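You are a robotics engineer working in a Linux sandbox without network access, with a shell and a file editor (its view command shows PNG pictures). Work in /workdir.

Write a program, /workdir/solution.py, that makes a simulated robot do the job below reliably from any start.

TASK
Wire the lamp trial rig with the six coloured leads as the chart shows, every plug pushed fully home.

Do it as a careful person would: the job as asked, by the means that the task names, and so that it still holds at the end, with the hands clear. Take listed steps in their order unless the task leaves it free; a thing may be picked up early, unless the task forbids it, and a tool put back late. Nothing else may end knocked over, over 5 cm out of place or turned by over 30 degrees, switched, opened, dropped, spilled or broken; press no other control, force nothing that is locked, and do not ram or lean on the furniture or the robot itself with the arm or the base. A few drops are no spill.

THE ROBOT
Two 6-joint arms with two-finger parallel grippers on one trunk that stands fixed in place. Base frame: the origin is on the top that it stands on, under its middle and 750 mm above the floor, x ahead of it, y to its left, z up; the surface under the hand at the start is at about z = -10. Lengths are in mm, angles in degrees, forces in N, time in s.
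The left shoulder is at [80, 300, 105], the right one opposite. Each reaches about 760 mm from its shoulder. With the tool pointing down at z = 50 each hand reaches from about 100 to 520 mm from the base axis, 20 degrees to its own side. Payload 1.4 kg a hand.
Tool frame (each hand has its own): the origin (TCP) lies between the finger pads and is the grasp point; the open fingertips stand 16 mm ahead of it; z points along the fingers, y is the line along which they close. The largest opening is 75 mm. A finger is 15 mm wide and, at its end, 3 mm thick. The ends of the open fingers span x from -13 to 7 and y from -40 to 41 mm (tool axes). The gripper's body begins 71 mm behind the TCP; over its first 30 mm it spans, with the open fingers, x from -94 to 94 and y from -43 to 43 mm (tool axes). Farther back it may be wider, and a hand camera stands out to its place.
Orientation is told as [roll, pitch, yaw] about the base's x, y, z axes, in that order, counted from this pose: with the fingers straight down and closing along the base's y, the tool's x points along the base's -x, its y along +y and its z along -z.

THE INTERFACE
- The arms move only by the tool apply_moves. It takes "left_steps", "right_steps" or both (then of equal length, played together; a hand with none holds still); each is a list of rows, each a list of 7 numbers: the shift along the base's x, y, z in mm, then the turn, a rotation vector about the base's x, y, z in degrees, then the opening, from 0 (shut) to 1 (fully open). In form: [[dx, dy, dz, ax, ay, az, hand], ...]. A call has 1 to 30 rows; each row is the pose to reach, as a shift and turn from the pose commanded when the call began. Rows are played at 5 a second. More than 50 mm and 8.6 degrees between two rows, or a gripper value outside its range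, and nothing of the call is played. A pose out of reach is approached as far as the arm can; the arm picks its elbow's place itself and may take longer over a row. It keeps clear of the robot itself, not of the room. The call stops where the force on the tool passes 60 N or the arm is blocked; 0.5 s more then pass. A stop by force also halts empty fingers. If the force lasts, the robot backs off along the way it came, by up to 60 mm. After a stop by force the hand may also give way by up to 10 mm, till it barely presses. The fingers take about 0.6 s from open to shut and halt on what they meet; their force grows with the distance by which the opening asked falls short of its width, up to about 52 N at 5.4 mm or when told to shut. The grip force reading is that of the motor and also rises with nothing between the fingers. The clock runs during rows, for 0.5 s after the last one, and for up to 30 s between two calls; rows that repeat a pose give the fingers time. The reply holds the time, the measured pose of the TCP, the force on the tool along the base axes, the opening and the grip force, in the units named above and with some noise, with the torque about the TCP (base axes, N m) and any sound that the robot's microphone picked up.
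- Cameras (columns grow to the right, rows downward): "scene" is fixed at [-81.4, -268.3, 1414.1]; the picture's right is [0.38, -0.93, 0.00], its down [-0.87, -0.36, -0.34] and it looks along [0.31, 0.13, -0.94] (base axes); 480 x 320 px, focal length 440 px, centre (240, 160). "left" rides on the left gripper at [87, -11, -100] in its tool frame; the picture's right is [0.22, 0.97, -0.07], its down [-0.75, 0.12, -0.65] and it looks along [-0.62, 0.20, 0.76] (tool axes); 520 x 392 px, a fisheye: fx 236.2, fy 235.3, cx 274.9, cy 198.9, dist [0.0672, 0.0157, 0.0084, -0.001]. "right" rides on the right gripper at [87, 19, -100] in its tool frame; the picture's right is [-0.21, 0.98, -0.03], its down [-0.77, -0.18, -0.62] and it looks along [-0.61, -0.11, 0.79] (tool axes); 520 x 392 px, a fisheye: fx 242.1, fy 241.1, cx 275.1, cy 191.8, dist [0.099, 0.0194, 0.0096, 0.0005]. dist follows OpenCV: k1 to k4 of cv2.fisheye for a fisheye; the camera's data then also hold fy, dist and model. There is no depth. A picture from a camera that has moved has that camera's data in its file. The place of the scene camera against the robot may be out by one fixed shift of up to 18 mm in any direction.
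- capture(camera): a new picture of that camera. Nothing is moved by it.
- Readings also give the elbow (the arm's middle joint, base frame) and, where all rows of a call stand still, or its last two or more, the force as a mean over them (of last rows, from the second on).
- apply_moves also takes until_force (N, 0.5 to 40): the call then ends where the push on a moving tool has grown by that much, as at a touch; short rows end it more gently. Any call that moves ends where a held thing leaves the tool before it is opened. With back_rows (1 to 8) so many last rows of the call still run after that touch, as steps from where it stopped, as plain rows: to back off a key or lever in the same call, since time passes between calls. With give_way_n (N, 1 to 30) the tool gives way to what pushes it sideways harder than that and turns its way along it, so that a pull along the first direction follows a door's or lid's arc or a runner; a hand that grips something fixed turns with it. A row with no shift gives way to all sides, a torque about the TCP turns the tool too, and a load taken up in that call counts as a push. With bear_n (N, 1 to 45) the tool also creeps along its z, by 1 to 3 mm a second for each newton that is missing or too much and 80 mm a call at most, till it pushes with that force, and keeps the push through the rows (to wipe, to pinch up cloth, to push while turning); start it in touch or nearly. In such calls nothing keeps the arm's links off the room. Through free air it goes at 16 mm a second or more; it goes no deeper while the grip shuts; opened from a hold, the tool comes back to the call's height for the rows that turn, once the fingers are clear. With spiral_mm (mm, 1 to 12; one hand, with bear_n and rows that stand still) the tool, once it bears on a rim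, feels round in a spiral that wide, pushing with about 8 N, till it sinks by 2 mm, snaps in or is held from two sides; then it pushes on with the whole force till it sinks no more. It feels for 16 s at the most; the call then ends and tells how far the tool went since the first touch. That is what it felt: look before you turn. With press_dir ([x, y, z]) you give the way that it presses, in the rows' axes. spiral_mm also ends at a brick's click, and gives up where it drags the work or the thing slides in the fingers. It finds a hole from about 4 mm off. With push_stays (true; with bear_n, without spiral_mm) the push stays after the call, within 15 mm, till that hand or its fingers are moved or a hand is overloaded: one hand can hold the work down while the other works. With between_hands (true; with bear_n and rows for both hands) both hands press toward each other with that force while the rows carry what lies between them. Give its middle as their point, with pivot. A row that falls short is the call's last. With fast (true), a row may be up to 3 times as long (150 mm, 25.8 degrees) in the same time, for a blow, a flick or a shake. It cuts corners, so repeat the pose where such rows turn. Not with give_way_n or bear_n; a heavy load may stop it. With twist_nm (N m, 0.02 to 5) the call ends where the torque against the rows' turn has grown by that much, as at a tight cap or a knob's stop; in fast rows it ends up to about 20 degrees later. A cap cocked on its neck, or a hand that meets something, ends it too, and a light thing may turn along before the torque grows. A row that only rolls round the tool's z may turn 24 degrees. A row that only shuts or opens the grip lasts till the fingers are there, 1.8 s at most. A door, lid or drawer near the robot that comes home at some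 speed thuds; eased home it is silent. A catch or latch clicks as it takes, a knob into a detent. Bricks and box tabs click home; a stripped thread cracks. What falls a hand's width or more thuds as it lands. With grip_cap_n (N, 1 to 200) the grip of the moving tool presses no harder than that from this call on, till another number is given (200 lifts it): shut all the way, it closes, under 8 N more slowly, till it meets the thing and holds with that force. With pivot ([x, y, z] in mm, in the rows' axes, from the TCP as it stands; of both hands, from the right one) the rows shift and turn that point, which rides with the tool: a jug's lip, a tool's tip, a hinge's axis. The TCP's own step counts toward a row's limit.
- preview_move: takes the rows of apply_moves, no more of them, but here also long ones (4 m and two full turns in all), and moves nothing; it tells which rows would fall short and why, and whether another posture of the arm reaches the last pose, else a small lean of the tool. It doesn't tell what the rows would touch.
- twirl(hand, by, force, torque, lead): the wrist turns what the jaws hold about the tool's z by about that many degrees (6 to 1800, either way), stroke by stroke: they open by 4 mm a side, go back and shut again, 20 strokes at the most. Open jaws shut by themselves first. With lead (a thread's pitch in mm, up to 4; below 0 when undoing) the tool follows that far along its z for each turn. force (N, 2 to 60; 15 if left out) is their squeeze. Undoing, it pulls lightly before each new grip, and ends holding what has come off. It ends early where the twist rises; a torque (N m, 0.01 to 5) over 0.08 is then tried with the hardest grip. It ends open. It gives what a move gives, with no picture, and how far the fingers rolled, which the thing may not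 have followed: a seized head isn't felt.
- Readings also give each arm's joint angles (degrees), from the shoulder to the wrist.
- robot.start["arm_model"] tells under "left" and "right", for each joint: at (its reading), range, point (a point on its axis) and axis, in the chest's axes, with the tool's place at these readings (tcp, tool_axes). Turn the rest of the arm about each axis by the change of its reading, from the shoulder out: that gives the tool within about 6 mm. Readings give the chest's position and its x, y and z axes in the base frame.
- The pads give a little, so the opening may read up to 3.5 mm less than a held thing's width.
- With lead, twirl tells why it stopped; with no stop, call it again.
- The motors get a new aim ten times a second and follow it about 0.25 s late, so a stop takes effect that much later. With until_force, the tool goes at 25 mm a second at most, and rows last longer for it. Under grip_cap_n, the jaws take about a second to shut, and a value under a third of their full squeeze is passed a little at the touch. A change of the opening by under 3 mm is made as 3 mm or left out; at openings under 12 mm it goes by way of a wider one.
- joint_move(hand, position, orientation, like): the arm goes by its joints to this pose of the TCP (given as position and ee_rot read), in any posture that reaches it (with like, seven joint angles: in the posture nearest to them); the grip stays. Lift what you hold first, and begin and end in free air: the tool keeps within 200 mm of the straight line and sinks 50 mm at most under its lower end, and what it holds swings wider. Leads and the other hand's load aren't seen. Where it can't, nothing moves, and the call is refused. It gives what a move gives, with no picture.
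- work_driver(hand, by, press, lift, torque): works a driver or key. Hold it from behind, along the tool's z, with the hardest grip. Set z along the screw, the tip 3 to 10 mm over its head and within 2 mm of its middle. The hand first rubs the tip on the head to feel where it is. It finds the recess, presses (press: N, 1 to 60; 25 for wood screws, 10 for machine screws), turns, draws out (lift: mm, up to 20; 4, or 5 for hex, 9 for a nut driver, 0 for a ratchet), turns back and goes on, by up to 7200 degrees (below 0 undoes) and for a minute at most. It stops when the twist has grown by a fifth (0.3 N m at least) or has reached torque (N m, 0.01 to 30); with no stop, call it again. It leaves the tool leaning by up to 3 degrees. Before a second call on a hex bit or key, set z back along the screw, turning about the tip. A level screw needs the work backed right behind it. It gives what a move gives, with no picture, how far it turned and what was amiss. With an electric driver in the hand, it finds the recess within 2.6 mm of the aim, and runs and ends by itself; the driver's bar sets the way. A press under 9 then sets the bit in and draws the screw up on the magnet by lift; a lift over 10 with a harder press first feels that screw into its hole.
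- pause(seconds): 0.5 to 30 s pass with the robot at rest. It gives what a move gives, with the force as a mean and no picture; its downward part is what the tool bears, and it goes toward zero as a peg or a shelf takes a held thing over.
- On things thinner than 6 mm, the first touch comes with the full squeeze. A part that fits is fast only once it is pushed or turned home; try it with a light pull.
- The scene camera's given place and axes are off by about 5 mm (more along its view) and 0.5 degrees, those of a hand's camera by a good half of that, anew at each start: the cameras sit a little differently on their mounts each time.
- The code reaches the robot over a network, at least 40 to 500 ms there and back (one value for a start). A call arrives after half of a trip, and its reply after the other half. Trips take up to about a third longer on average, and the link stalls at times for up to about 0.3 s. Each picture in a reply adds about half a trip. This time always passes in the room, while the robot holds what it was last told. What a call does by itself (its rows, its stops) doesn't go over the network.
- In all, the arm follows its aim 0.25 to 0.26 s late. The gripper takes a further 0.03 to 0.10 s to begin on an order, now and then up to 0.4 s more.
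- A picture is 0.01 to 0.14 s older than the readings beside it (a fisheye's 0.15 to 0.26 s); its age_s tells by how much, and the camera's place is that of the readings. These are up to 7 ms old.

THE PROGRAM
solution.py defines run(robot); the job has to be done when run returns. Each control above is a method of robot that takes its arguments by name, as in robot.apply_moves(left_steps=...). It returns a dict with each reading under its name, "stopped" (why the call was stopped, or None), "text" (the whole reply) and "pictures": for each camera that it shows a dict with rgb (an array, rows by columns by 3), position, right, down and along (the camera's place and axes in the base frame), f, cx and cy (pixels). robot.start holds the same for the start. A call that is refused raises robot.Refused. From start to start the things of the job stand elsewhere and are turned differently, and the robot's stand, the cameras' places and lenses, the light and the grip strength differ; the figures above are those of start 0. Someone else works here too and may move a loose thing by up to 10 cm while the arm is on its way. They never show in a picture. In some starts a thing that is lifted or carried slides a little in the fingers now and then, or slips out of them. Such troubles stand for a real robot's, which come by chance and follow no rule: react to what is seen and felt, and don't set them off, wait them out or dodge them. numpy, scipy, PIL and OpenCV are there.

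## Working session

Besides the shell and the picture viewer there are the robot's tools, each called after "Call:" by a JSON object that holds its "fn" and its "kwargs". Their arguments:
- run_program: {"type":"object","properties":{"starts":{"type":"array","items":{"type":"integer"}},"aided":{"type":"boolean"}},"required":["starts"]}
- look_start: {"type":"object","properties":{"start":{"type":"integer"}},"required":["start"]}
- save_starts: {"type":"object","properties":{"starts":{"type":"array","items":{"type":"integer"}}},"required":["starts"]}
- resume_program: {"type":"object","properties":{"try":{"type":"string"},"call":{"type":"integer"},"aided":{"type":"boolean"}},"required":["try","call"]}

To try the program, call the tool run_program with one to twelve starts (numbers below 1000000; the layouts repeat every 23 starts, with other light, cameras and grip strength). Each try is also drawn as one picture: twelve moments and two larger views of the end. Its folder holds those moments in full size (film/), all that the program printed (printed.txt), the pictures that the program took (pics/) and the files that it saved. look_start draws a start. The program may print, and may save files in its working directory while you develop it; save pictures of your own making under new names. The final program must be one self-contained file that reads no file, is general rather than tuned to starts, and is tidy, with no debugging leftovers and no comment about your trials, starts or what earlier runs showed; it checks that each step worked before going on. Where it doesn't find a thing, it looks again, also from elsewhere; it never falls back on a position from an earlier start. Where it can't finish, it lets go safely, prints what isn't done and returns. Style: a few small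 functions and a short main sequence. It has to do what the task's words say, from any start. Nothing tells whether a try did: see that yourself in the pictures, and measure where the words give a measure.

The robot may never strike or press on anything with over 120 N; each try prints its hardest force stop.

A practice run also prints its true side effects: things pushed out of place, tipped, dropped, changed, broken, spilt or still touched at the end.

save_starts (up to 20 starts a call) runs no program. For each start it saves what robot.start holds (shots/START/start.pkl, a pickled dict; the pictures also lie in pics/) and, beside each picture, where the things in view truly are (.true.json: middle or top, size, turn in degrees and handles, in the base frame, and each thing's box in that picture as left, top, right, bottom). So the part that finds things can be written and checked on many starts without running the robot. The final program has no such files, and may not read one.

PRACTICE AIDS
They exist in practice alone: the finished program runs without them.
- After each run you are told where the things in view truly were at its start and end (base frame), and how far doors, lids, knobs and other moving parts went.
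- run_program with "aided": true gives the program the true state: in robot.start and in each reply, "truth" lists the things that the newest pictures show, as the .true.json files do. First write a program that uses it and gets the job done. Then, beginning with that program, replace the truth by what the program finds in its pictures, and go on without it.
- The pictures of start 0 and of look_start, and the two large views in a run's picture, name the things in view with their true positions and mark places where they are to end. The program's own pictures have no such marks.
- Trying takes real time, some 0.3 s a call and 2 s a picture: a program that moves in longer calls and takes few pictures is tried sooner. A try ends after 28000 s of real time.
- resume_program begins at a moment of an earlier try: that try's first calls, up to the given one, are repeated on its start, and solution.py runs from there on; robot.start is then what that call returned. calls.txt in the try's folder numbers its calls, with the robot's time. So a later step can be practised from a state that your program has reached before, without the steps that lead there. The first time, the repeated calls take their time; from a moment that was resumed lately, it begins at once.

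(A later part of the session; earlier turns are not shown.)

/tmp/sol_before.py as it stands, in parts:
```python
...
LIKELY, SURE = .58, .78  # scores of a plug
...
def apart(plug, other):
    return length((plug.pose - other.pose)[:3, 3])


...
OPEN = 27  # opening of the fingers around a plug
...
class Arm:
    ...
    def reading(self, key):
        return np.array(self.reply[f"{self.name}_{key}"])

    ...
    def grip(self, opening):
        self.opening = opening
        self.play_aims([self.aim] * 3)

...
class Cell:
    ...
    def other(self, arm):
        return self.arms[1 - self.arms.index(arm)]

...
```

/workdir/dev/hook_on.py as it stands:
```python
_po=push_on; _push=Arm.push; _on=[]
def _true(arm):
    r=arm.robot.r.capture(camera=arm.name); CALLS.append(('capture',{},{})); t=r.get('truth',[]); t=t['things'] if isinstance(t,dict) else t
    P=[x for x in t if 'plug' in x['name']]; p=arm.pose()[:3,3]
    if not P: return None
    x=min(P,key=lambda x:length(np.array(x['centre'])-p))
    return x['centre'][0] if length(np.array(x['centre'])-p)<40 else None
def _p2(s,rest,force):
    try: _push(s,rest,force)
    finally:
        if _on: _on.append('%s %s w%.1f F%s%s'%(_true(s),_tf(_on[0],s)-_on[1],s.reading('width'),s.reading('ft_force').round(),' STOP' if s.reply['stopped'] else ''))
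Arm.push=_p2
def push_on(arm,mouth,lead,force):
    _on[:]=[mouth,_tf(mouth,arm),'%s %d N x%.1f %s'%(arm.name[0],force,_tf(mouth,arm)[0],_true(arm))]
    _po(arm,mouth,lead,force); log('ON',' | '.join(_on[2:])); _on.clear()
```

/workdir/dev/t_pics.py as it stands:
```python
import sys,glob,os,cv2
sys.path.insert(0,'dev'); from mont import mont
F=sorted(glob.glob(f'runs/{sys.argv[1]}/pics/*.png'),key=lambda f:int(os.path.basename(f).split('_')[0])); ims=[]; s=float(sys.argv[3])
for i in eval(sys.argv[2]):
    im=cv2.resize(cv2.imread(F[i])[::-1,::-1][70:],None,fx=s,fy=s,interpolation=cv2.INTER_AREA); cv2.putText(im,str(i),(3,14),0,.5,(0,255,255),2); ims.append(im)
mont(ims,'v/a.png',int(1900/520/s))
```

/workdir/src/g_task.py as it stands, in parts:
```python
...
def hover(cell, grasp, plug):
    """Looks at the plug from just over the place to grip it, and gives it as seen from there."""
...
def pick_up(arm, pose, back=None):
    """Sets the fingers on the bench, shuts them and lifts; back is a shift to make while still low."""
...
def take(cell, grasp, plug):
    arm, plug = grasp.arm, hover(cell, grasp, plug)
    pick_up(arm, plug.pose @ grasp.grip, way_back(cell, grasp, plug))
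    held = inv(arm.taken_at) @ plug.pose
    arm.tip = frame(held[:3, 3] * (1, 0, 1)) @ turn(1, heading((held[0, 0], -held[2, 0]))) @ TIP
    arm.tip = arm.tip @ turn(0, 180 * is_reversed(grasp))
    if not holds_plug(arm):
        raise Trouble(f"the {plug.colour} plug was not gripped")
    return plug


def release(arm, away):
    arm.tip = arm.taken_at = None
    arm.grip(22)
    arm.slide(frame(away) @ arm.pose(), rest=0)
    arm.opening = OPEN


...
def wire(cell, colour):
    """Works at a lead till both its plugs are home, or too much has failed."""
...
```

View /workdir/v/a.png

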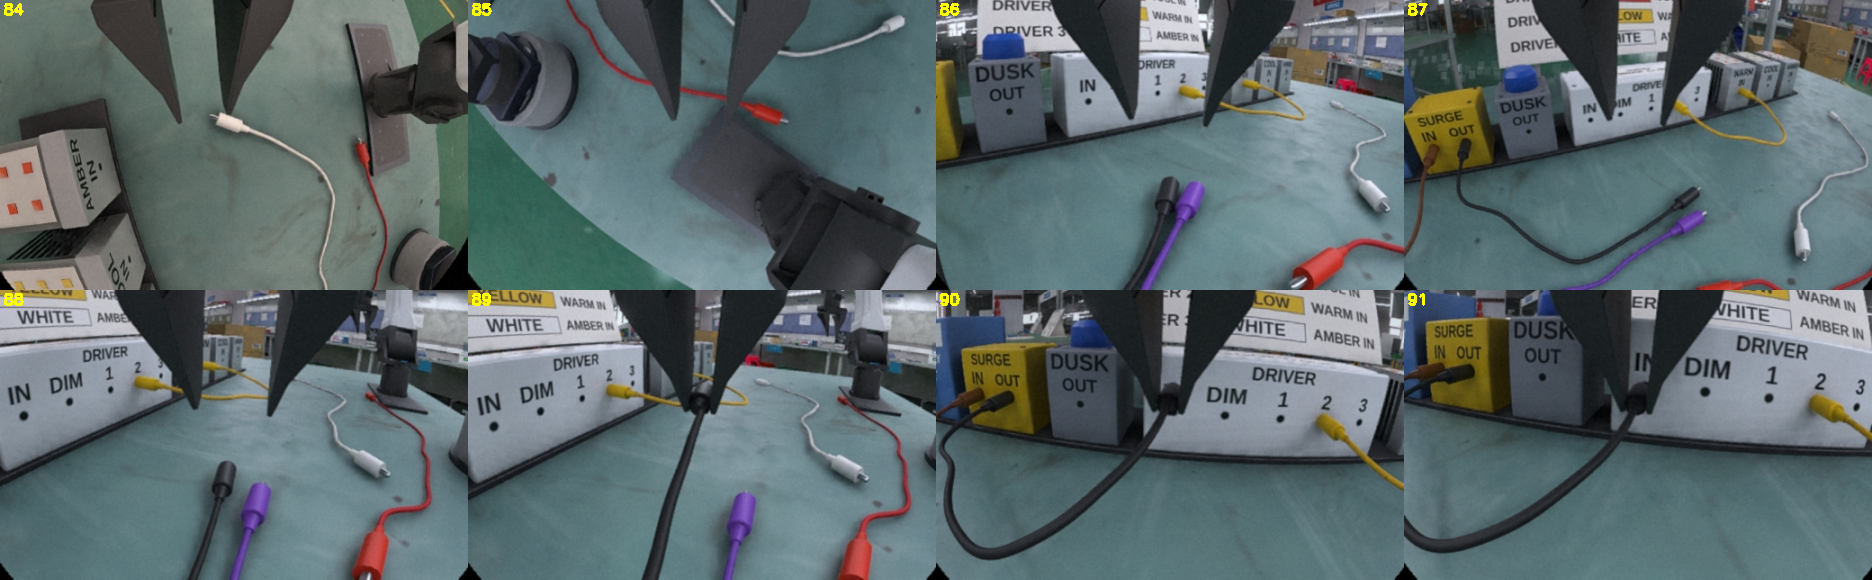

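```bash
cd /workdir; grep -n -A4 "^def apart" src/*.py; grep -n -A26 "def note_bench" src/e_cell.py; grep -n "OPEN\b" src/*.py; grep -n -A22 "^def taking_posture" src/f_plan.py; grep "== step" runs/058_start7014/dev.txt | sed -n 5,10p
```

```text
src/c_plugs.py:14:def apart(plug, other):
src/c_plugs.py-15-    return length((plug.pose - other.pose)[:3, 3])
src/c_plugs.py-16-
src/c_plugs.py-17-
src/c_plugs.py-18-def on_map(image, points):
36:    def note_bench(self, view):
37-        """Renews the list of loose plugs and the map of clutter; tells which points were seen well."""
38-        plane = BENCH_MAP + (self.rig.bench() + RADIUS) * Z
39-        seen = in_sight(view, plane, self.obstacles()) & self.rig.on_bench(plane)
40-        well_seen = cv2.erode(seen.astype(np.uint8), np.ones((19, 19))) > 0
41-        if well_seen.any():
42-            found, contrast = find_plugs(view, plane, seen)
43-            self.contrast[seen], self.clutter[seen] = contrast[seen], length(contrast[seen]) > .25
44-            earlier = [plug for plug in self.plugs
45-                       if not on_map(well_seen, plug.pose[:3, 3]) or any(apart(plug, new) < 6 for new in found)]
46-            self.plugs = []
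47-            for plug in sorted(found + earlier, key=lambda plug: -plug.score):
48-                if all(apart(plug, kept) > (22 if plug.colour == kept.colour else 10) for kept in self.plugs):
49-                    self.plugs.append(plug)
50-        return well_seen
51-
52-    def obstacles(self):
53-        rig = [(into, half, rounding + self.doubt) for into, half, rounding in self.rig.boxes()]
54-        return rig + STAND + [box(self.rig.socket(name), -34 * X, 0 * X, 8) for name in self.filled]
55-
56-    def other(self, arm):
57-        return self.arms[1 - self.arms.index(arm)]
58-
59-    def clearance(self, arm, path, floor=FLOOR):
60-        """The gap between the arm and everything else, for each posture of a path."""
61-        balls = np.array([arm.balls(joints) for joints in path])
62-        centres, radii = balls[:, 3:, :3], balls[:, 3:, 3]
src/d_arm.py:8:OPEN = 27  # opening of the fingers around a plug
src/d_arm.py:56:        self.opening = OPEN
src/g_task.py:79:    arm.grip(OPEN + 12)  # so that the fingers don't hide it
src/g_task.py:80:    view, arm.opening = arm.look(), OPEN
src/g_task.py:127:    arm.opening = OPEN
src/g_task.py:289:        if arm.opening < OPEN or arm.tip is not None:
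29:def taking_posture(cell, grasp, pose, ask=False):
30-    """The joint angles with which a plug that lies at this pose is gripped, or None; ask: also ask the robot."""
31-    for lift, gap, floor in ((frame(), 3, -8), (HOVER, 6, FLOOR)):
32-        above = cell.fits(grasp.arm, lift @ pose @ grasp.grip, gap, floor)
33-        if above is None or own_gap(arm_balls(frame(), above)) < 12:
34-            return None
35-    joints = grasp.arm.solve(ONTO_BENCH @ pose @ grasp.grip)
36-    refused = ask and joints is not None and not cell.may_take(grasp.arm, *np.linspace(above, joints, 4))
37-    return None if refused else joints
38-
39-
40-def plugging_pose(cell, grasp, socket, place=None):
41-    """The tool's pose with the plug's tip at this place from the socket, else where the socket is first looked at."""
42-    tip = cell.rig.socket(socket) @ frame(place or (-grasp.room, 0, 28))
43-    return tip @ turn(0, grasp.lean) @ inv(TIP) @ grasp.grip
44-
45-
46-def plugging_grasps(cell, socket):
47-    """The plainest grasps with which a plug can be pushed into this socket, the nearer arm first."""
48-    def works(grasp):
49-        *poses, beyond = (plugging_pose(cell, grasp, socket, place)
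50-                          for place in (None, (-grasp.room - 6, 0, 0), (PIN, 0, 0), (20, 0, 40)))
51-        postures = [cell.fits(grasp.arm, pose, gap=3) for pose in poses] + [grasp.arm.solve(beyond, margin=5)]
 253  368 v45 == step [black 0]
 289  414 v49 == step [black 0]
 383  546 v66 == step [black 1]
 416  594 v71 == step [purple 0]
 457  638 v75 == step [purple 0]
 501  702 v80 == step [white 0]
```

```bash
cd /workdir; grep -n "^SURE" src/*.py; python3 - <<'E'
p='src/g_task.py'; s=open(p).read()
s=s.replace('''    arm, plug = grasp.arm, hover(cell, grasp, plug)
    pick_up(arm, plug.pose @ grasp.grip, way_back''','''    arm, plug = grasp.arm, hover(cell, grasp, plug)
    if any(0 < apart(plug, other) < 24 and other.score > SURE for other in cell.plugs):
        arm.grip(17)  # so that a finger comes down between the two
    pick_up(arm, plug.pose @ grasp.grip, way_back''')
s=s.replace('''    arm.grip(22)
''','''    if arm.opening < OPEN:
        arm.grip(max(22, arm.reading("width") + 6))
''')
open(p,'w').write(s)
E
cat > dev/r.py <<'E'
RESUME=('058_start7014',289)
def wire_all(c): wire(c,'black')
E
dev/build.sh dev/hook.py dev/hook_on.py dev/r.py
```

```text
1745 solution.py
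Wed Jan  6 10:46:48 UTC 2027
```

Call:
{"fn": "resume_program", "kwargs": {"try": "058_start7014", "call": 289, "aided": true}}

```text
start 7014: the program ran to its end; ended at 613 s after 136 calls; force stops 0; side effects: none; picture: runs/059_start7014/film.png
truly, at the start (base frame, mm): brown rig lead middle [245.0, 400.0, -3.0]; brown lead plug middle [303.0, 525.0, 1.0], turned 145.0 degrees; brown lead plug middle [281.0, 282.0, 1.0], turned 44.0 degrees; black rig lead middle [183.0, 380.0, -1.0]; black lead plug middle [153.0, 526.0, 1.0], turned 175.0 degrees; black lead plug middle [257.0, 248.0, 1.0], turned 35.0 degrees; purple rig lead middle [206.0, 294.0, -3.0]; purple lead plug middle [202.0, 439.0, 1.0], turned 1.0 degrees; purple lead plug middle [253.0, 162.0, 1.0], turned -149.0 degrees; red rig lead middle [100.0, -33.0, -3.0]; red lead plug middle [165.0, 148.0, 1.0], turned 163.0 degrees; red lead plug middle [120.0, -228.0, 1.0], turned 16.0 degrees; yellow rig lead middle [277.0, -86.0, -3.0]; yellow lead plug middle [302.0, 61.0, 1.0], turned -23.0 degrees; yellow lead plug middle [341.0, -203.0, 1.0], turned -113.0 degrees; white rig lead middle [199.0, -142.0, -3.0]
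truly, at the end (base frame, mm): brown rig lead middle [288.0, 414.0, 26.0]; brown lead plug middle [363.0, 468.0, 37.0], turned 89.0 degrees; brown lead plug middle [368.0, 379.0, 37.0], turned -93.0 degrees; black rig lead middle [299.0, 254.0, 28.0]; black lead plug middle [370.0, 337.0, 37.0], turned 44.0 degrees; black lead plug middle [379.0, 182.0, 36.0], turned -109.0 degrees; purple rig lead middle [208.0, 290.0, -3.0]; purple lead plug middle [200.0, 435.0, 1.0], turned 3.0 degrees; purple lead plug middle [246.0, 150.0, 1.0], turned -180.0 degrees; red rig lead middle [100.0, -33.0, -3.0]; red lead plug middle [165.0, 148.0, 1.0], turned 163.0 degrees; red lead plug middle [120.0, -228.0, 1.0], turned 16.0 degrees; yellow rig lead middle [313.0, -31.0, 28.0]; yellow lead plug middle [387.0, 52.0, 37.0], turned -85.0 degrees; yellow lead plug middle [395.0, -96.0, 37.0], turned -86.0 degrees; white rig lead middle [199.0, -142.0, -3.0]
black lead: the plug doesn't follow the hand
```

```bash
cd /workdir; grep -v "  F \|look_at" runs/059_start7014/dev.txt | cut -c1-170; python3 dev/t_pics.py 059_start7014 'range(-10,-2)' 0.9
```

```text
 289    0 v-1 == step [black 0]
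 359    0 v14 plan plug_in black(258,169,5|-43) 0.75 left(t36,l0) DRIVER IN
 363  522 v15 hover  black(258,169,5|-43) 0.80
 364  525 v15 way_back  None
 368  532 v15 take 12.1 [-16.1   0.   22.9]
 374  537 v18 held(-1.5,2.8,-0)
 380  552 v18 EXTRA {'stopped in row 6 (left hand)': 'the arm was blocked; the commanded pose is now the measured one'} stopped in row 6 (left hand): the arm was blocked;
 380  552 v18 push_in False
 384  560 v19 held(-1.5,3.0,-0)
 385  563 v19 TROUBLE the plug doesn't follow the hand
 391  572 v19 lay  None
 391  572 v19 let_go  None
 391  572 v19 let_go  None
 391  572 v19 == step [black 1]
 398    0 v20 plan plug_in black(274,151,5|-43) 0.92 left(t36,l0) DRIVER IN
 403  581 v21 hover  black(275,150,5|-42) 0.87
 403  581 v21 way_back  None
 407  588 v21 take 12.2 [-17.    0.   23.1]
 413  594 v24 held(-0.5,4.1,4)
 417  603 v24 EXTRA {'stopped in row 6 (left hand)': 'the arm was blocked; the commanded pose is now the measured one', 'heard': 'snap'} stopped in row 6 (left hand): the
 419  605 v24 EXTRA {'stopped in row 6 (left hand)': 'the arm was blocked; the commanded pose is now the measured one'} stopped in row 6 (left hand): the arm was blocked;
 420  605 v24 ON l 32 N x0.1 379.0 | 379.0 [0.1 0.3 0.1] w12.2 F[ 2. -0. -3.] STOP
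 420  605 v24 push_in True
 425  613 v24 end ['AMBER IN', 'COOL IN', 'DRIVER 1', 'DRIVER 3', 'DRIVER DIM', 'DUSK OUT'] real 761
```

View /workdir/v/a.png

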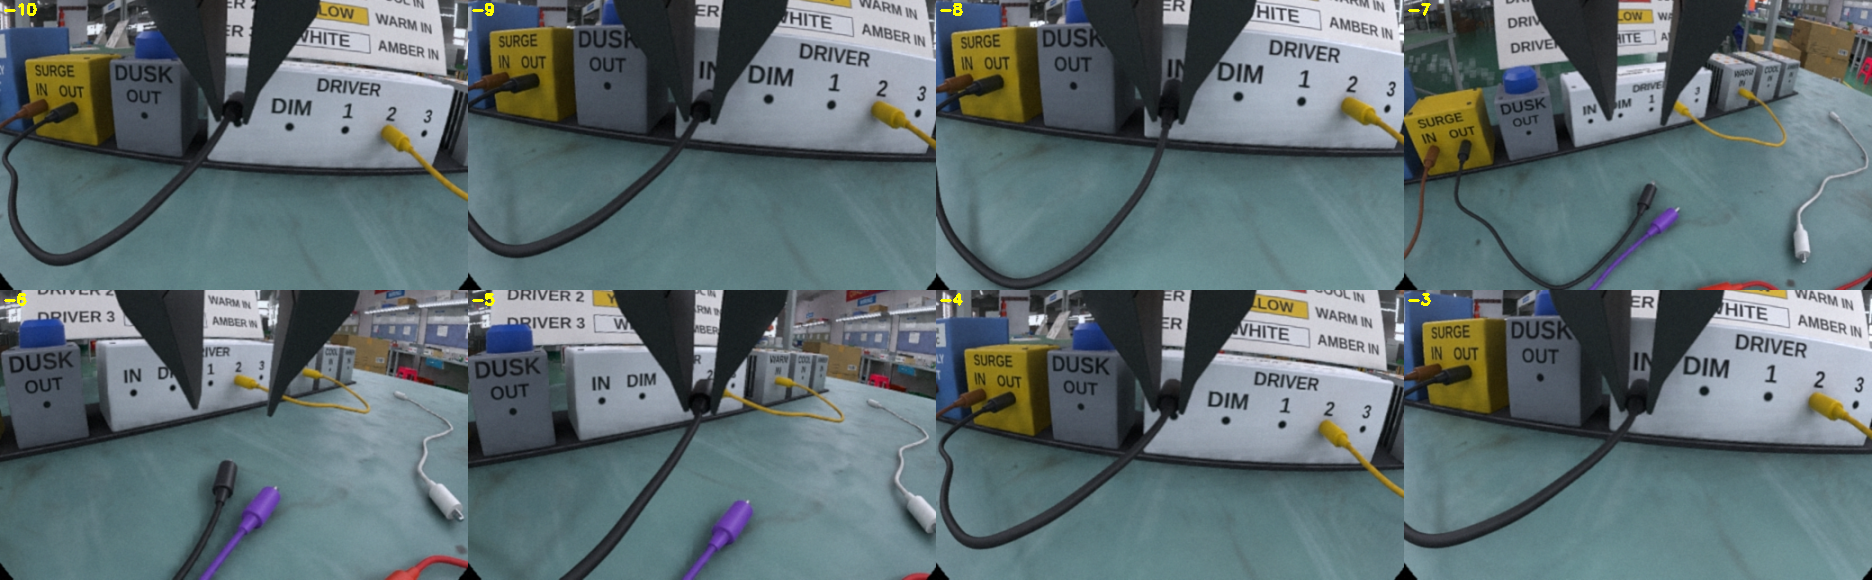

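```bash
cd /workdir; sed -i 's/arm.grip(17)  #/arm.grip(2 * RADIUS + 4)  #/' src/g_task.py; dev/build.sh; cp -r src dev/src_060; cp solution.py dev/solution_060.py; python3 dev/t_unused.py; awk 'length>120' solution.py; grep -n "open(\|truth\|pickle" solution.py; diff dev/solution_054.py solution.py
```

```text
1623 solution.py
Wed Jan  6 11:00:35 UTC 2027
unused ['_', '__init__', 'run']
longest [(20, 'plug_in'), (20, 'see_held'), (22, 'spot_rig'), (23, 'next_steps'), (23, 'ways_to_drag')]
1355a1356,1357
>     if any(0 < apart(plug, other) < 24 and other.score > SURE for other in cell.plugs):
>         arm.grip(2 * RADIUS + 4)  # so that a finger comes down between the two
1367c1369,1370
<     arm.grip(22)
---
>     if arm.opening < OPEN:
>         arm.grip(max(22, arm.reading("width") + 6))
1409a1413,1422
> def push_on(arm, mouth, lead, force):
>     """The snap comes before the last millimetres, so this pushes on till the plug sinks no more."""
>     for _ in range(3):
>         depth = tip_from(mouth, arm)[0]
>         with suppress(Trouble):
>             arm.push(arm.joints + lead, force * mouth[:3, 0])
>         if tip_from(mouth, arm)[0] - depth < .5 or not holds_plug(arm):
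>             break
> 
> 
1420a1434
>             push_on(arm, mouth, lead, min(force + 7, PUSHES[-1]))
```

Call:
{"fn": "run_program", "kwargs": {"starts": [7048,7049,7050,7051,7052,7053,7054,7055,7056,7057,7058,7059]}}

```text
start 7048: the program ran to its end; ended at 753 s after 550 calls; force stops 0; side effects: none; picture: runs/060_start7048/film.png
truly, at the start (base frame, mm): brown rig lead middle [383.0, 127.0, -6.0]; brown lead plug middle [343.0, 259.0, -3.0], turned -153.0 degrees; brown lead plug middle [371.0, -13.0, -3.0], turned -1.0 degrees; black rig lead middle [123.0, 97.0, -6.0]; black lead plug middle [192.0, 221.0, -3.0], turned -45.0 degrees; black lead plug middle [169.0, -22.0, -3.0], turned -128.0 degrees; purple rig lead middle [317.0, 88.0, -6.0]; purple lead plug middle [318.0, 229.0, -3.0], turned -169.0 degrees; purple lead plug middle [262.0, -43.0, -3.0], turned -36.0 degrees; red rig lead middle [194.0, -341.0, -6.0]; red lead plug middle [207.0, -169.0, -3.0], turned -132.0 degrees; red lead plug middle [76.0, -502.0, -3.0], turned -40.0 degrees; yellow rig lead middle [364.0, -317.0, -6.0]; yellow lead plug middle [316.0, -176.0, -3.0], turned -150.0 degrees; yellow lead plug middle [320.0, -445.0, -3.0], turned -59.0 degrees; white rig lead middle [234.0, -374.0, -6.0]
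truly, at the end (base frame, mm): brown rig lead middle [361.0, 139.0, 26.0]; brown lead plug middle [443.0, 191.0, 33.0], turned -97.0 degrees; brown lead plug middle [434.0, 101.0, 32.0], turned 94.0 degrees; black rig lead middle [347.0, -14.0, 24.0]; black lead plug middle [430.0, 62.0, 32.0], turned -96.0 degrees; black lead plug middle [416.0, -98.0, 33.0], turned -93.0 degrees; purple rig lead middle [343.0, -74.0, 21.0]; purple lead plug middle [423.0, -16.0, 32.0], turned 81.0 degrees; purple lead plug middle [412.0, -137.0, 32.0], turned -101.0 degrees; red rig lead middle [317.0, -316.0, 15.0]; red lead plug middle [408.0, -182.0, 32.0], turned -92.0 degrees; red lead plug middle [383.0, -463.0, 32.0], turned -113.0 degrees; yellow rig lead middle [324.0, -294.0, 14.0]; yellow lead plug middle [404.0, -221.0, 32.0], turned 45.0 degrees; yellow lead plug middle [392.0, -371.0, 32.0], turned -98.0 degrees; white rig lead middle [314.0, -398.0, 16.0]
All twelve plugs snapped in.

start 7049: the program ran to its end; ended at 1001 s after 599 calls; force stops 0; side effects: none; picture: runs/060_start7049/film.png
truly, at the start (base frame, mm): brown rig lead middle [300.0, 34.0, 2.0]; brown lead plug middle [358.0, 169.0, 6.0], turned -19.0 degrees; brown lead plug middle [277.0, -104.0, 6.0], turned 21.0 degrees; black rig lead middle [138.0, 45.0, 2.0]; black lead plug middle [205.0, 173.0, 6.0], turned -61.0 degrees; black lead plug middle [143.0, -107.0, 6.0], turned -170.0 degrees; purple rig lead middle [243.0, 134.0, 2.0]; purple lead plug middle [262.0, 279.0, 6.0], turned 163.0 degrees; purple lead plug middle [235.0, -11.0, 6.0], turned -12.0 degrees; red rig lead middle [204.0, -374.0, 2.0]; red lead plug middle [184.0, -195.0, 6.0],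 turned 29.0 degrees; red lead plug middle [202.0, -567.0, 6.0], turned -162.0 degrees; yellow rig lead middle [351.0, -455.0, 2.0]; yellow lead plug middle [335.0, -301.0, 6.0], turned -177.0 degrees; yellow lead plug middle [332.0, -609.0, 6.0], turned -1.0 degrees; white rig lead middle [265.0, -363.0, 2.0]
truly, at the end (base frame, mm): brown rig lead middle [296.0, 150.0, 32.0]; brown lead plug middle [373.0, 199.0, 42.0], turned -86.0 degrees; brown lead plug middle [378.0, 110.0, 43.0], turned 95.0 degrees; black rig lead middle [308.0, -19.0, 33.0]; black lead plug middle [380.0, 68.0, 42.0], turned -85.0 degrees; black lead plug middle [390.0, -87.0, 43.0], turned -86.0 degrees; purple rig lead middle [315.0, -81.0, 31.0]; purple lead plug middle [385.0, -9.0, 42.0], turned 91.0 degrees; purple lead plug middle [392.0, -128.0, 42.0], turned 97.0 degrees; red rig lead middle [325.0, -325.0, 26.0]; red lead plug middle [395.0, -176.0, 43.0], turned -86.0 degrees; red lead plug middle [412.0, -457.0, 43.0], turned -86.0 degrees; yellow rig lead middle [325.0, -301.0, 29.0]; yellow lead plug middle [397.0, -217.0, 42.0], turned -86.0 degrees; yellow lead plug middle [406.0, -365.0, 42.0], turned 103.0 degrees; white rig lead middle [331.0, -408.0, 28.0]
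All twelve plugs snapped in.

start 7050: the program ran to its end; ended at 771 s after 555 calls; force stops 0; side effects: none; picture: runs/060_start7050/film.png
truly, at the start (base frame, mm): brown rig lead middle [282.0, 255.0, -1.0]; brown lead plug middle [291.0, 397.0, 2.0], turned -15.0 degrees; brown lead plug middle [348.0, 141.0, 2.0], turned -120.0 degrees; black rig lead middle [152.0, 57.0, -1.0]; black lead plug middle [158.0, 204.0, 2.0], turned 2.0 degrees; black lead plug middle [90.0, -81.0, 2.0], turned 89.0 degrees; purple rig lead middle [191.0, 210.0, -1.0]; purple lead plug middle [166.0, 347.0, 2.0], turned 161.0 degrees; purple lead plug middle [237.0, 72.0, 2.0], turned -157.0 degrees; red rig lead middle [238.0, -172.0, -1.0]; red lead plug middle [340.0, -13.0, 2.0], turned -55.0 degrees; red lead plug middle [248.0, -364.0, 2.0], turned -164.0 degrees; yellow rig lead middle [300.0, -197.0, -1.0]; yellow lead plug middle [346.0, -61.0, 2.0], turned -49.0 degrees; yellow lead plug middle [357.0, -321.0, 2.0], turned -125.0 degrees; white rig lead middle [239.0, -237.0, -2.0]
truly, at the end (base frame, mm): brown rig lead middle [314.0, 297.0, 30.0]; brown lead plug middle [389.0, 353.0, 39.0], turned -82.0 degrees; brown lead plug middle [397.0, 264.0, 39.0], turned -86.0 degrees; black rig lead middle [334.0, 133.0, 30.0]; black lead plug middle [401.0, 222.0, 39.0], turned -81.0 degrees; black lead plug middle [415.0, 69.0, 39.0], turned -112.0 degrees; purple rig lead middle [339.0, 72.0, 27.0]; purple lead plug middle [408.0, 146.0, 39.0], turned -68.0 degrees; purple lead plug middle [419.0, 27.0, 39.0], turned 125.0 degrees; red rig lead middle [356.0, -168.0, 20.0]; red lead plug middle [423.0, -21.0, 39.0], turned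 -84.0 degrees; red lead plug middle [449.0, -301.0, 39.0], turned -87.0 degrees; yellow rig lead middle [358.0, -151.0, 26.0]; yellow lead plug middle [427.0, -63.0, 39.0], turned -80.0 degrees; yellow lead plug middle [441.0, -210.0, 39.0], turned -86.0 degrees; white rig lead middle [366.0, -255.0, 26.0]
All twelve plugs snapped in.

start 7051: the program ran to its end; ended at 1370 s after 777 calls; force stops 0; side effects: none; picture: runs/060_start7051/film.png
truly, at the start (base frame, mm): brown rig lead middle [300.0, 14.0, -5.0]; brown lead plug middle [287.0, 154.0, -2.0], turned -155.0 degrees; brown lead plug middle [269.0, -127.0, -2.0], turned -16.0 degrees; black rig lead middle [65.0, -36.0, -6.0]; black lead plug middle [87.0, 115.0, -2.0], turned 152.0 degrees; black lead plug middle [95.0, -184.0, -2.0], turned 19.0 degrees; purple rig lead middle [202.0, 77.0, -6.0]; purple lead plug middle [217.0, 218.0, -2.0], turned -22.0 degrees; purple lead plug middle [174.0, -60.0, -2.0], turned -35.0 degrees; red rig lead middle [184.0, -328.0, -6.0]; red lead plug middle [212.0, -124.0, -2.0], turned -8.0 degrees; red lead plug middle [153.0, -531.0, -2.0], turned 171.0 degrees; yellow rig lead middle [239.0, -434.0, -4.0]; yellow lead plug middle [311.0, -321.0, -2.0], turned 123.0 degrees; yellow lead plug middle [269.0, -561.0, -2.0], turned 8.0 degrees; white rig lead middle [219.0, -413.0, -6.0]
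truly, at the end (base frame, mm): brown rig lead middle [328.0, 123.0, 22.0]; brown lead plug middle [409.0, 166.0, 33.0], turned -91.0 degrees; black rig lead middle [318.0, -42.0, 23.0]; black lead plug middle [388.0, -122.0, 34.0], turned -89.0 degrees; purple rig lead middle [316.0, -101.0, 21.0]; purple lead plug middle [394.0, -41.0, 34.0], turned -93.0 degrees; purple lead plug middle [385.0, -162.0, 34.0], turned -94.0 degrees; red rig lead middle [293.0, -345.0, 17.0]; red lead plug middle [382.0, -208.0, 34.0], turned -91.0 degrees; red lead plug middle [362.0, -489.0, 33.0], turned -97.0 degrees; yellow rig lead middle [300.0, -325.0, 16.0]; yellow lead plug middle [379.0, -248.0, 34.0], turned 84.0 degrees; yellow lead plug middle [369.0, -397.0, 34.0], turned -98.0 degrees; white rig lead middle [291.0, -428.0, 18.0]; white lead plug middle [376.0, -288.0, 33.0], turned -85.0 degrees; white lead plug middle [356.0, -581.0, 34.0], turned -95.0 degrees
All twelve plugs snapped in.

start 7052: the program ran to its end; ended at 1102 s after 841 calls; force stops 0; side effects: none; picture: runs/060_start7052/film.png
truly, at the start (base frame, mm): brown rig lead middle [353.0, 180.0, -7.0]; brown lead plug middle [276.0, 264.0, -3.0], turned -96.0 degrees; brown lead plug middle [342.0, 48.0, -3.0], turned -31.0 degrees; black rig lead middle [250.0, 67.0, -7.0]; black lead plug middle [162.0, 196.0, -3.0], turned 39.0 degrees; black lead plug middle [338.0, -62.0, -3.0], turned -159.0 degrees; purple rig lead middle [273.0, 134.0, -7.0]; purple lead plug middle [228.0, 273.0, -3.0], turned -170.0 degrees; purple lead plug middle [329.0, -1.0, -3.0], turned 25.0 degrees; red rig lead middle [188.0, -330.0, -6.0]; red lead plug middle [256.0, -146.0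, -3.0], turned -137.0 degrees; red lead plug middle [199.0, -526.0, -3.0], turned 169.0 degrees; yellow rig lead middle [371.0, -306.0, -7.0]; yellow lead plug middle [315.0, -176.0, -3.0], turned -138.0 degrees; yellow lead plug middle [330.0, -446.0, -3.0], turned -37.0 degrees; white rig lead middle [218.0, -210.0, -7.0]
truly, at the end (base frame, mm): brown rig lead middle [327.0, 184.0, 20.0]; brown lead plug middle [402.0, 240.0, 33.0], turned 88.0 degrees; brown lead plug middle [403.0, 151.0, 33.0], turned 108.0 degrees; black rig lead middle [336.0, 16.0, 15.0]; black lead plug middle [403.0, 110.0, 33.0], turned -73.0 degrees; black lead plug middle [406.0, -48.0, 33.0], turned -89.0 degrees; purple rig lead middle [353.0, -41.0, 29.0]; purple lead plug middle [404.0, 32.0, 33.0], turned -89.0 degrees; purple lead plug middle [406.0, -88.0, 33.0], turned 87.0 degrees; red rig lead middle [332.0, -279.0, 11.0]; red lead plug middle [407.0, -135.0, 33.0], turned 87.0 degrees; red lead plug middle [411.0, -417.0, 33.0], turned -89.0 degrees; yellow rig lead middle [332.0, -256.0, 18.0]; yellow lead plug middle [407.0, -175.0, 33.0], turned 47.0 degrees; yellow lead plug middle [410.0, -325.0, 33.0], turned -90.0 degrees; white rig lead middle [334.0, -363.0, 20.0]
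purple lead: the purple plug was not gripped
All twelve plugs snapped in.

start 7053: the program ran to its end; ended at 1070 s after 665 calls; force stops 0; side effects: none; picture: runs/060_start7053/film.png
truly, at the start (base frame, mm): brown rig lead middle [319.0, 125.0, -3.0]; brown lead plug middle [325.0, 267.0, 1.0], turned -166.0 degrees; brown lead plug middle [307.0, -19.0, 1.0], turned -1.0 degrees; black rig lead middle [133.0, 112.0, -3.0]; black lead plug middle [128.0, 256.0, 1.0], turned 30.0 degrees; black lead plug middle [134.0, -32.0, 1.0], turned -146.0 degrees; purple rig lead middle [259.0, 182.0, -3.0]; purple lead plug middle [276.0, 326.0, 1.0], turned 159.0 degrees; purple lead plug middle [277.0, 38.0, 1.0], turned 8.0 degrees; red rig lead middle [237.0, -413.0, -3.0]; red lead plug middle [203.0, -217.0, 1.0], turned 3.0 degrees; red lead plug middle [317.0, -593.0, 1.0], turned -162.0 degrees; yellow rig lead middle [399.0, -302.0, -3.0]; yellow lead plug middle [366.0, -152.0, 1.0], turned -158.0 degrees; yellow lead plug middle [382.0, -450.0, 1.0], turned -36.0 degrees; white rig lead middle [278.0, -300.0, -3.0]
truly, at the end (base frame, mm): brown rig lead middle [325.0, 228.0, 24.0]; brown lead plug middle [401.0, 282.0, 37.0], turned -87.0 degrees; brown lead plug middle [405.0, 192.0, 38.0], turned 93.0 degrees; black rig lead middle [332.0, 66.0, 30.0]; black lead plug middle [406.0, 151.0, 38.0], turned -88.0 degrees; black lead plug middle [414.0, -4.0, 37.0], turned -89.0 degrees; purple rig lead middle [338.0, 5.0, 26.0]; purple lead plug middle [410.0, 74.0, 37.0], turned -79.0 degrees; purple lead plug middle [416.0, -45.0, 37.0], turned -88.0 degrees; red rig lead middle [345.0, -236.0, 18.0]; red lead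 plug middle [418.0, -93.0, 38.0], turned -87.0 degrees; red lead plug middle [431.0, -375.0, 38.0], turned -87.0 degrees; yellow rig lead middle [348.0, -219.0, 21.0]; yellow lead plug middle [420.0, -134.0, 37.0], turned 89.0 degrees; yellow lead plug middle [426.0, -283.0, 37.0], turned -88.0 degrees; white rig lead middle [352.0, -325.0, 20.0]
All twelve plugs snapped in.

start 7054: the program ran to its end; ended at 1051 s after 653 calls; force stops 0; side effects: none; picture: runs/060_start7054/film.png
truly, at the start (base frame, mm): brown rig lead middle [326.0, 192.0, 1.0]; brown lead plug middle [269.0, 323.0, 5.0], turned -160.0 degrees; brown lead plug middle [347.0, 50.0, 5.0], turned 2.0 degrees; black rig lead middle [249.0, 111.0, 3.0]; black lead plug middle [163.0, 241.0, 5.0], turned 35.0 degrees; black lead plug middle [330.0, -22.0, 5.0], turned -149.0 degrees; purple rig lead middle [217.0, 143.0, 3.0]; purple lead plug middle [218.0, 281.0, 5.0], turned 11.0 degrees; purple lead plug middle [174.0, 8.0, 5.0], turned 165.0 degrees; red rig lead middle [174.0, -231.0, 1.0]; red lead plug middle [48.0, -77.0, 5.0], turned 53.0 degrees; red lead plug middle [260.0, -416.0, 5.0], turned -156.0 degrees; yellow rig lead middle [285.0, -247.0, 3.0]; yellow lead plug middle [329.0, -109.0, 5.0], turned -32.0 degrees; yellow lead plug middle [341.0, -364.0, 5.0], turned -115.0 degrees; white rig lead middle [296.0, -311.0, 1.0]
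truly, at the end (base frame, mm): brown rig lead middle [303.0, 265.0, 29.0]; brown lead plug middle [377.0, 320.0, 40.0], turned -79.0 degrees; brown lead plug middle [383.0, 230.0, 40.0], turned 100.0 degrees; black rig lead middle [317.0, 101.0, 29.0]; black lead plug middle [386.0, 191.0, 40.0], turned -85.0 degrees; black lead plug middle [398.0, 31.0, 40.0], turned -90.0 degrees; purple rig lead middle [323.0, 40.0, 31.0]; purple lead plug middle [392.0, 113.0, 40.0], turned -85.0 degrees; purple lead plug middle [401.0, -8.0, 40.0], turned -85.0 degrees; red rig lead middle [336.0, -202.0, 22.0]; red lead plug middle [404.0, -54.0, 40.0], turned -83.0 degrees; yellow rig lead middle [337.0, -178.0, 27.0]; yellow lead plug middle [407.0, -93.0, 40.0], turned -83.0 degrees; white rig lead middle [347.0, -285.0, 26.0]; white lead plug middle [410.0, -133.0, 40.0], turned 29.0 degrees
All twelve plugs snapped in.

start 7055: the program ran to its end; ended at 1150 s after 699 calls; force stops 0; side effects: none; picture: runs/060_start7055/film.png
truly, at the start (base frame, mm): brown rig lead middle [373.0, 206.0, -6.0]; brown lead plug middle [407.0, 348.0, -3.0], turned 173.0 degrees; brown lead plug middle [344.0, 63.0, -3.0], turned -10.0 degrees; black rig lead middle [204.0, 190.0, -6.0]; black lead plug middle [211.0, 325.0, -3.0], turned -156.0 degrees; black lead plug middle [100.0, 85.0, -3.0], turned -61.0 degrees; purple rig lead middle [194.0, 209.0, -4.0]; purple lead plug middle [288.0, 299.0, -2.0], turned 132.0 degrees; purple lead plug middle [196.0, 83.0, -2.0], turned 19.0 degrees; red rig lead middle [208.0, -323.0, -7.0]; red lead plug middle [225.0, -129.0, -3.0], turned 6.0 degrees; red lead plug middle [284.0, -475.0, -3.0],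 turned -108.0 degrees; yellow rig lead middle [387.0, -207.0, -6.0]; yellow lead plug middle [384.0, -58.0, -3.0], turned -3.0 degrees; yellow lead plug middle [378.0, -361.0, -3.0], turned 170.0 degrees; white rig lead middle [206.0, -214.0, -7.0]
truly, at the end (base frame, mm): brown rig lead middle [371.0, 302.0, 20.0]; brown lead plug middle [452.0, 343.0, 33.0], turned 79.0 degrees; brown lead plug middle [445.0, 254.0, 33.0], turned -98.0 degrees; black rig lead middle [359.0, 135.0, 23.0]; black lead plug middle [441.0, 214.0, 33.0], turned -90.0 degrees; black lead plug middle [429.0, 56.0, 33.0], turned 105.0 degrees; purple rig lead middle [357.0, 73.0, 22.0]; purple lead plug middle [435.0, 136.0, 33.0], turned -89.0 degrees; purple lead plug middle [426.0, 16.0, 33.0], turned -96.0 degrees; red rig lead middle [335.0, -165.0, 12.0]; red lead plug middle [423.0, -31.0, 33.0], turned -91.0 degrees; red lead plug middle [401.0, -312.0, 33.0], turned -95.0 degrees; yellow rig lead middle [340.0, -149.0, 24.0]; yellow lead plug middle [419.0, -71.0, 33.0], turned -90.0 degrees; yellow lead plug middle [408.0, -220.0, 33.0], turned -95.0 degrees; white rig lead middle [339.0, -241.0, 22.0]
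white lead: the right arm stopped: out of reach
All twelve plugs snapped in.

start 7056: the program ran to its end; ended at 1318 s after 848 calls; force stops 0; side effects: none; picture: runs/060_start7056/film.png
truly, at the start (base frame, mm): brown rig lead middle [299.0, 244.0, -5.0]; brown lead plug middle [305.0, 386.0, -2.0], turned 165.0 degrees; brown lead plug middle [322.0, 105.0, -2.0], turned 18.0 degrees; black rig lead middle [262.0, 318.0, -5.0]; black lead plug middle [167.0, 436.0, -2.0], turned 51.0 degrees; black lead plug middle [342.0, 185.0, -1.0], turned -130.0 degrees; purple rig lead middle [159.0, 219.0, -6.0]; purple lead plug middle [124.0, 349.0, -2.0], turned 171.0 degrees; purple lead plug middle [269.0, 158.0, -2.0], turned 92.0 degrees; red rig lead middle [206.0, -225.0, -5.0]; red lead plug middle [216.0, -27.0, -2.0], turned 10.0 degrees; red lead plug middle [245.0, -403.0, -2.0], turned -129.0 degrees; yellow rig lead middle [396.0, -191.0, -6.0]; yellow lead plug middle [369.0, -37.0, -2.0], turned 31.0 degrees; yellow lead plug middle [421.0, -345.0, -2.0], turned 39.0 degrees; white rig lead middle [193.0, -166.0, -6.0]
truly, at the end (base frame, mm): brown rig lead middle [299.0, 335.0, 25.0]; brown lead plug middle [359.0, 409.0, 34.0], turned 94.0 degrees; brown lead plug middle [368.0, 320.0, 34.0], turned 137.0 degrees; black rig lead middle [314.0, 211.0, 18.0]; black lead plug middle [372.0, 280.0, 34.0], turned -85.0 degrees; purple rig lead middle [314.0, 128.0, 23.0]; purple lead plug middle [381.0, 203.0, 34.0], turned -84.0 degrees; red rig lead middle [337.0, -113.0, 14.0]; red lead plug middle [399.0, 36.0, 34.0], turned -83.0 degrees; yellow rig lead middle [336.0, -91.0, 20.0]; white rig lead middle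 [349.0, -202.0, 22.0]; white lead plug middle [408.0, -45.0, 34.0], turned -86.0 degrees
black lead: the black plug is not where it was seen
All twelve plugs snapped in.

start 7057: the program ran to its end; ended at 1435 s after 919 calls; force stops 0; side effects: none; picture: runs/060_start7057/film.png
truly, at the start (base frame, mm): brown rig lead middle [295.0, 15.0, 2.0]; brown lead plug middle [295.0, 159.0, 5.0], turned -8.0 degrees; brown lead plug middle [344.0, -116.0, 5.0], turned -141.0 degrees; black rig lead middle [108.0, 13.0, 2.0]; black lead plug middle [88.0, 167.0, 5.0], turned 13.0 degrees; black lead plug middle [139.0, -138.0, 5.0], turned -160.0 degrees; purple rig lead middle [193.0, 25.0, 2.0]; purple lead plug middle [222.0, 155.0, 5.0], turned 145.0 degrees; purple lead plug middle [231.0, -102.0, 5.0], turned 4.0 degrees; red rig lead middle [247.0, -498.0, 3.0]; red lead plug middle [274.0, -300.0, 5.0], turned 6.0 degrees; red lead plug middle [301.0, -665.0, 5.0], turned -108.0 degrees; yellow rig lead middle [287.0, -433.0, 2.0]; yellow lead plug middle [312.0, -284.0, 5.0], turned -20.0 degrees; yellow lead plug middle [336.0, -564.0, 5.0], turned -128.0 degrees; white rig lead middle [238.0, -398.0, 2.0]
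truly, at the end (base frame, mm): brown rig lead middle [309.0, 129.0, 31.0]; brown lead plug middle [384.0, 184.0, 40.0], turned -85.0 degrees; brown lead plug middle [390.0, 93.0, 40.0], turned -93.0 degrees; black rig lead middle [324.0, -34.0, 30.0]; black lead plug middle [393.0, 54.0, 40.0], turned -61.0 degrees; black lead plug middle [405.0, -106.0, 41.0], turned -86.0 degrees; purple rig lead middle [331.0, -97.0, 27.0]; purple lead plug middle [399.0, -24.0, 40.0], turned 87.0 degrees; purple lead plug middle [408.0, -145.0, 40.0], turned -87.0 degrees; red rig lead middle [350.0, -352.0, 27.0]; red lead plug middle [411.0, -190.0, 40.0], turned 95.0 degrees; red lead plug middle [433.0, -472.0, 40.0], turned 92.0 degrees; yellow rig lead middle [346.0, -317.0, 26.0]; yellow lead plug middle [414.0, -230.0, 40.0], turned -70.0 degrees; yellow lead plug middle [427.0, -380.0, 40.0], turned -88.0 degrees; white rig lead middle [364.0, -408.0, 19.0]
yellow lead: the yellow plug was not gripped
yellow lead: the plug doesn't follow the hand
red lead: the red plug is not where it was seen
All twelve plugs snapped in.

start 7058: the program ran to its end; ended at 2854 s after 2190 calls; force stops 0; side effects: none; picture: runs/060_start7058/film.png
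truly, at the start (base frame, mm): brown rig lead middle [228.0, -95.0, -2.0]; brown lead plug middle [323.0, -156.0, 2.0], turned 111.0 degrees; black rig lead middle [138.0, -236.0, -2.0]; black lead plug middle [102.0, -84.0, 2.0], turned 17.0 degrees; black lead plug middle [173.0, -388.0, 2.0], turned -176.0 degrees; purple rig lead middle [194.0, -65.0, 0.0]; purple lead plug middle [224.0, -201.0, 2.0], turned -17.0 degrees; red rig lead middle [376.0, -359.0, -2.0]; red lead plug middle [204.0, -264.0, 2.0], turned 63.0 degrees; red lead plug middle [470.0, -525.0, 2.0], turned -177.0 degrees; yellow rig lead middle [560.0, -356.0, -2.0]; yellow lead plug middle [449.0, -254.0, 2.0], turned -126.0 degrees; yellow lead plug middle [627.0, -494.0, 2.0], turned 15.0 degrees; white rig lead middle [514.0, -427.0, -2.0]; white lead plug middle [397.0, -276.0, 2.0], turned -128.0 degrees; white lead plug middle [518.0, -617.0, 2.0], turned -23.0 degrees
truly, at the end (base frame, mm): brown rig lead middle [138.0, 67.0, 17.0]; brown lead plug middle [176.0, 131.0, 37.0], turned -33.0 degrees; brown lead plug middle [164.0, 128.0, 3.0], turned -53.0 degrees; black rig lead middle [270.0, -72.0, 26.0]; black lead plug middle [267.0, 39.0, 38.0], turned 134.0 degrees; black lead plug middle [377.0, -74.0, 38.0], turned 134.0 degrees; purple rig lead middle [312.0, -117.0, 32.0]; purple lead plug middle [321.0, -17.0, 38.0], turned -51.0 degrees; purple lead plug middle [405.0, -103.0, 38.0], turned -46.0 degrees; red rig lead middle [483.0, -295.0, 20.0]; red lead plug middle [438.0, -136.0, 38.0], turned -49.0 degrees; red lead plug middle [635.0, -338.0, 38.0], turned 135.0 degrees; yellow rig lead middle [477.0, -278.0, 28.0]; yellow lead plug middle [466.0, -165.0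, 38.0], turned -45.0 degrees; yellow lead plug middle [571.0, -272.0, 38.0], turned -45.0 degrees; white rig lead middle [542.0, -349.0, 22.0]
brown lead: the brown plug is not where it was seen
brown lead: the brown plug is not where it was seen
brown lead: the brown plug is not where it was seen
brown lead: the brown plug is not where it was seen
brown lead: the brown plug is not where it was seen
brown lead: no brown plug can be found and reached
brown lead: the plug didn't go into SURGE IN
brown lead: no brown plug can be found and reached
brown lead: the lead was not gripped
purple lead: the plug doesn't follow the hand
white lead: the white plug is not where it was seen
brown lead: no brown plug can be found and reached
brown lead: no brown plug can be found and reached
brown lead: no brown plug can be found and reached
brown lead: no brown plug can be found and reached
brown lead: no brown plug can be found and reached
brown lead: no brown plug can be found and reached
brown lead: no brown plug can be found and reached
brown lead: no brown plug can be found and reached
brown lead: no brown plug can be found and reached
brown lead: no brown plug can be found and reached
brown lead: no brown plug can be found and reached
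brown lead: no brown plug can be found and reached
brown lead: no brown plug can be found and reached
brown lead: no brown plug can be found and reached
brown lead: no brown plug can be found and reached
brown lead: no brown plug can be found and reached
brown lead: no brown plug can be found and reached
brown lead: no brown plug can be found and reached
brown lead: no brown plug can be found and reached
brown lead: no brown plug can be found and reached
brown lead: no brown plug can be found and reached
brown lead: no brown plug can be found and reached
brown lead: no brown plug can be found and reached
brown lead: no brown plug can be found and reached
brown lead: no brown plug can be found and reached
brown lead: no brown plug can be found and reached
Not done: no plug is home in SURGE IN.

start 7059: the program ran to its end; ended at 1210 s after 794 calls; force stops 0; side effects: none; picture: runs/060_start7059/film.png
truly, at the start (base frame, mm): brown rig lead middle [351.0, -36.0, 1.0]; brown lead plug middle [361.0, 105.0, 0.0], turned -174.0 degrees; brown lead plug middle [368.0, -177.0, 0.0], turned -5.0 degrees; black rig lead middle [79.0, -41.0, -4.0]; black lead plug middle [141.0, 91.0, 0.0], turned -47.0 degrees; black lead plug middle [119.0, -173.0, 0.0], turned -135.0 degrees; purple rig lead middle [283.0, 78.0, -4.0]; purple lead plug middle [268.0, 213.0, 0.0], turned 151.0 degrees; purple lead plug middle [360.0, -43.0, 0.0], turned 35.0 degrees; red rig lead middle [153.0, -445.0, -3.0]; red lead plug middle [190.0, -253.0, 0.0], turned -34.0 degrees; red lead plug middle [203.0, -637.0, 0.0], turned -167.0 degrees; yellow rig lead middle [296.0, -458.0, -4.0]; yellow lead plug middle [292.0, -305.0, 0.0], turned -2.0 degrees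; yellow lead plug middle [267.0, -609.0, 0.0], turned 154.0 degrees; white rig lead middle [212.0, -327.0, -3.0]
truly, at the end (base frame, mm): brown rig lead middle [333.0, 110.0, 22.0]; brown lead plug middle [411.0, 154.0, 36.0], turned -91.0 degrees; brown lead plug middle [408.0, 65.0, 36.0], turned 88.0 degrees; black rig lead middle [327.0, -56.0, 27.0]; black lead plug middle [407.0, 24.0, 36.0], turned -91.0 degrees; black lead plug middle [401.0, -132.0, 37.0], turned -91.0 degrees; purple rig lead middle [327.0, -114.0, 22.0]; purple lead plug middle [404.0, -53.0, 37.0], turned 102.0 degrees; purple lead plug middle [400.0, -173.0, 36.0], turned -92.0 degrees; red rig lead middle [317.0, -362.0, 14.0]; red lead plug middle [398.0, -220.0, 36.0], turned -91.0 degrees; red lead plug middle [389.0, -502.0, 36.0], turned -100.0 degrees; yellow rig lead middle [319.0, -340.0, 21.0]; yellow lead plug middle [397.0, -262.0, 36.0], turned -76.0 degrees; yellow lead plug middle [392.0, -410.0, 36.0], turned -95.0 degrees; white rig lead middle [315.0, -444.0, 23.0]
purple lead: the left arm can't reach
All twelve plugs snapped in.
```

```bash
cd /workdir; python3 - <<'E'
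import numpy as np
D={7048:"443 191 434 101 430 62 416 -98 423 -16 412 -137 408 -182 383 -463 404 -221 392 -371",
7049:"373 199 378 110 380 68 390 -87 385 -9 392 -128 395 -176 412 -457 397 -217 406 -365",
7050:"389 353 397 264 401 222 415 69 408 146 419 27 423 -21 449 -301 427 -63 441 -210",
7051:"409 166 388 -122 394 -41 385 -162 382 -208 362 -489 379 -248 369 -397 376 -288 356 -581",
7052:"402 240 403 151 403 110 406 -48 404 32 406 -88 407 -135 411 -417 407 -175 410 -325",
7053:"401 282 405 192 406 151 414 -4 410 74 416 -45 418 -93 431 -375 420 -134 426 -283",
7054:"377 320 383 230 386 191 398 31 392 113 401 -8 404 -54 407 -93 410 -133",
7055:"452 343 445 254 441 214 429 56 435 136 426 16 423 -31 401 -312 419 -71 408 -220",
7056:"359 409 368 320 372 280 381 203 399 36 408 -45",
7057:"384 184 390 93 393 54 405 -106 399 -24 408 -145 411 -190 433 -472 414 -230 427 -380",
7059:"411 154 408 65 407 24 401 -132 404 -53 400 -173 398 -220 389 -502 397 -262 392 -410"}
for k,v in D.items():
    P=np.array(v.split(),float).reshape(-1,2); r=P[:,0]-np.polyval(np.polyfit(P[:,1],P[:,0],1),P[:,1]); print(k,len(P),'off the row: %.1f .. %.1f'%(r.min(),r.max()))
E
ls runs/060_start7058/pics/*.png | wc -l; python3 dev/t_pics.py 060_start7058 'range(30,142,2)' 0.45
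```

```text
7048 10 off the row: -0.7 .. 0.9
7049 10 off the row: -0.4 .. 0.4
7050 10 off the row: -0.3 .. 0.3
7051 10 off the row: -0.4 .. 0.4
7052 10 off the row: -0.5 .. 0.5
7053 10 off the row: -0.7 .. 0.3
7054 9 off the row: -0.3 .. 0.3
7055 10 off the row: -0.5 .. 0.5
7056 6 off the row: -0.5 .. 0.5
7057 10 off the row: -0.6 .. 1.0
7059 10 off the row: -0.4 .. 0.4
314
```

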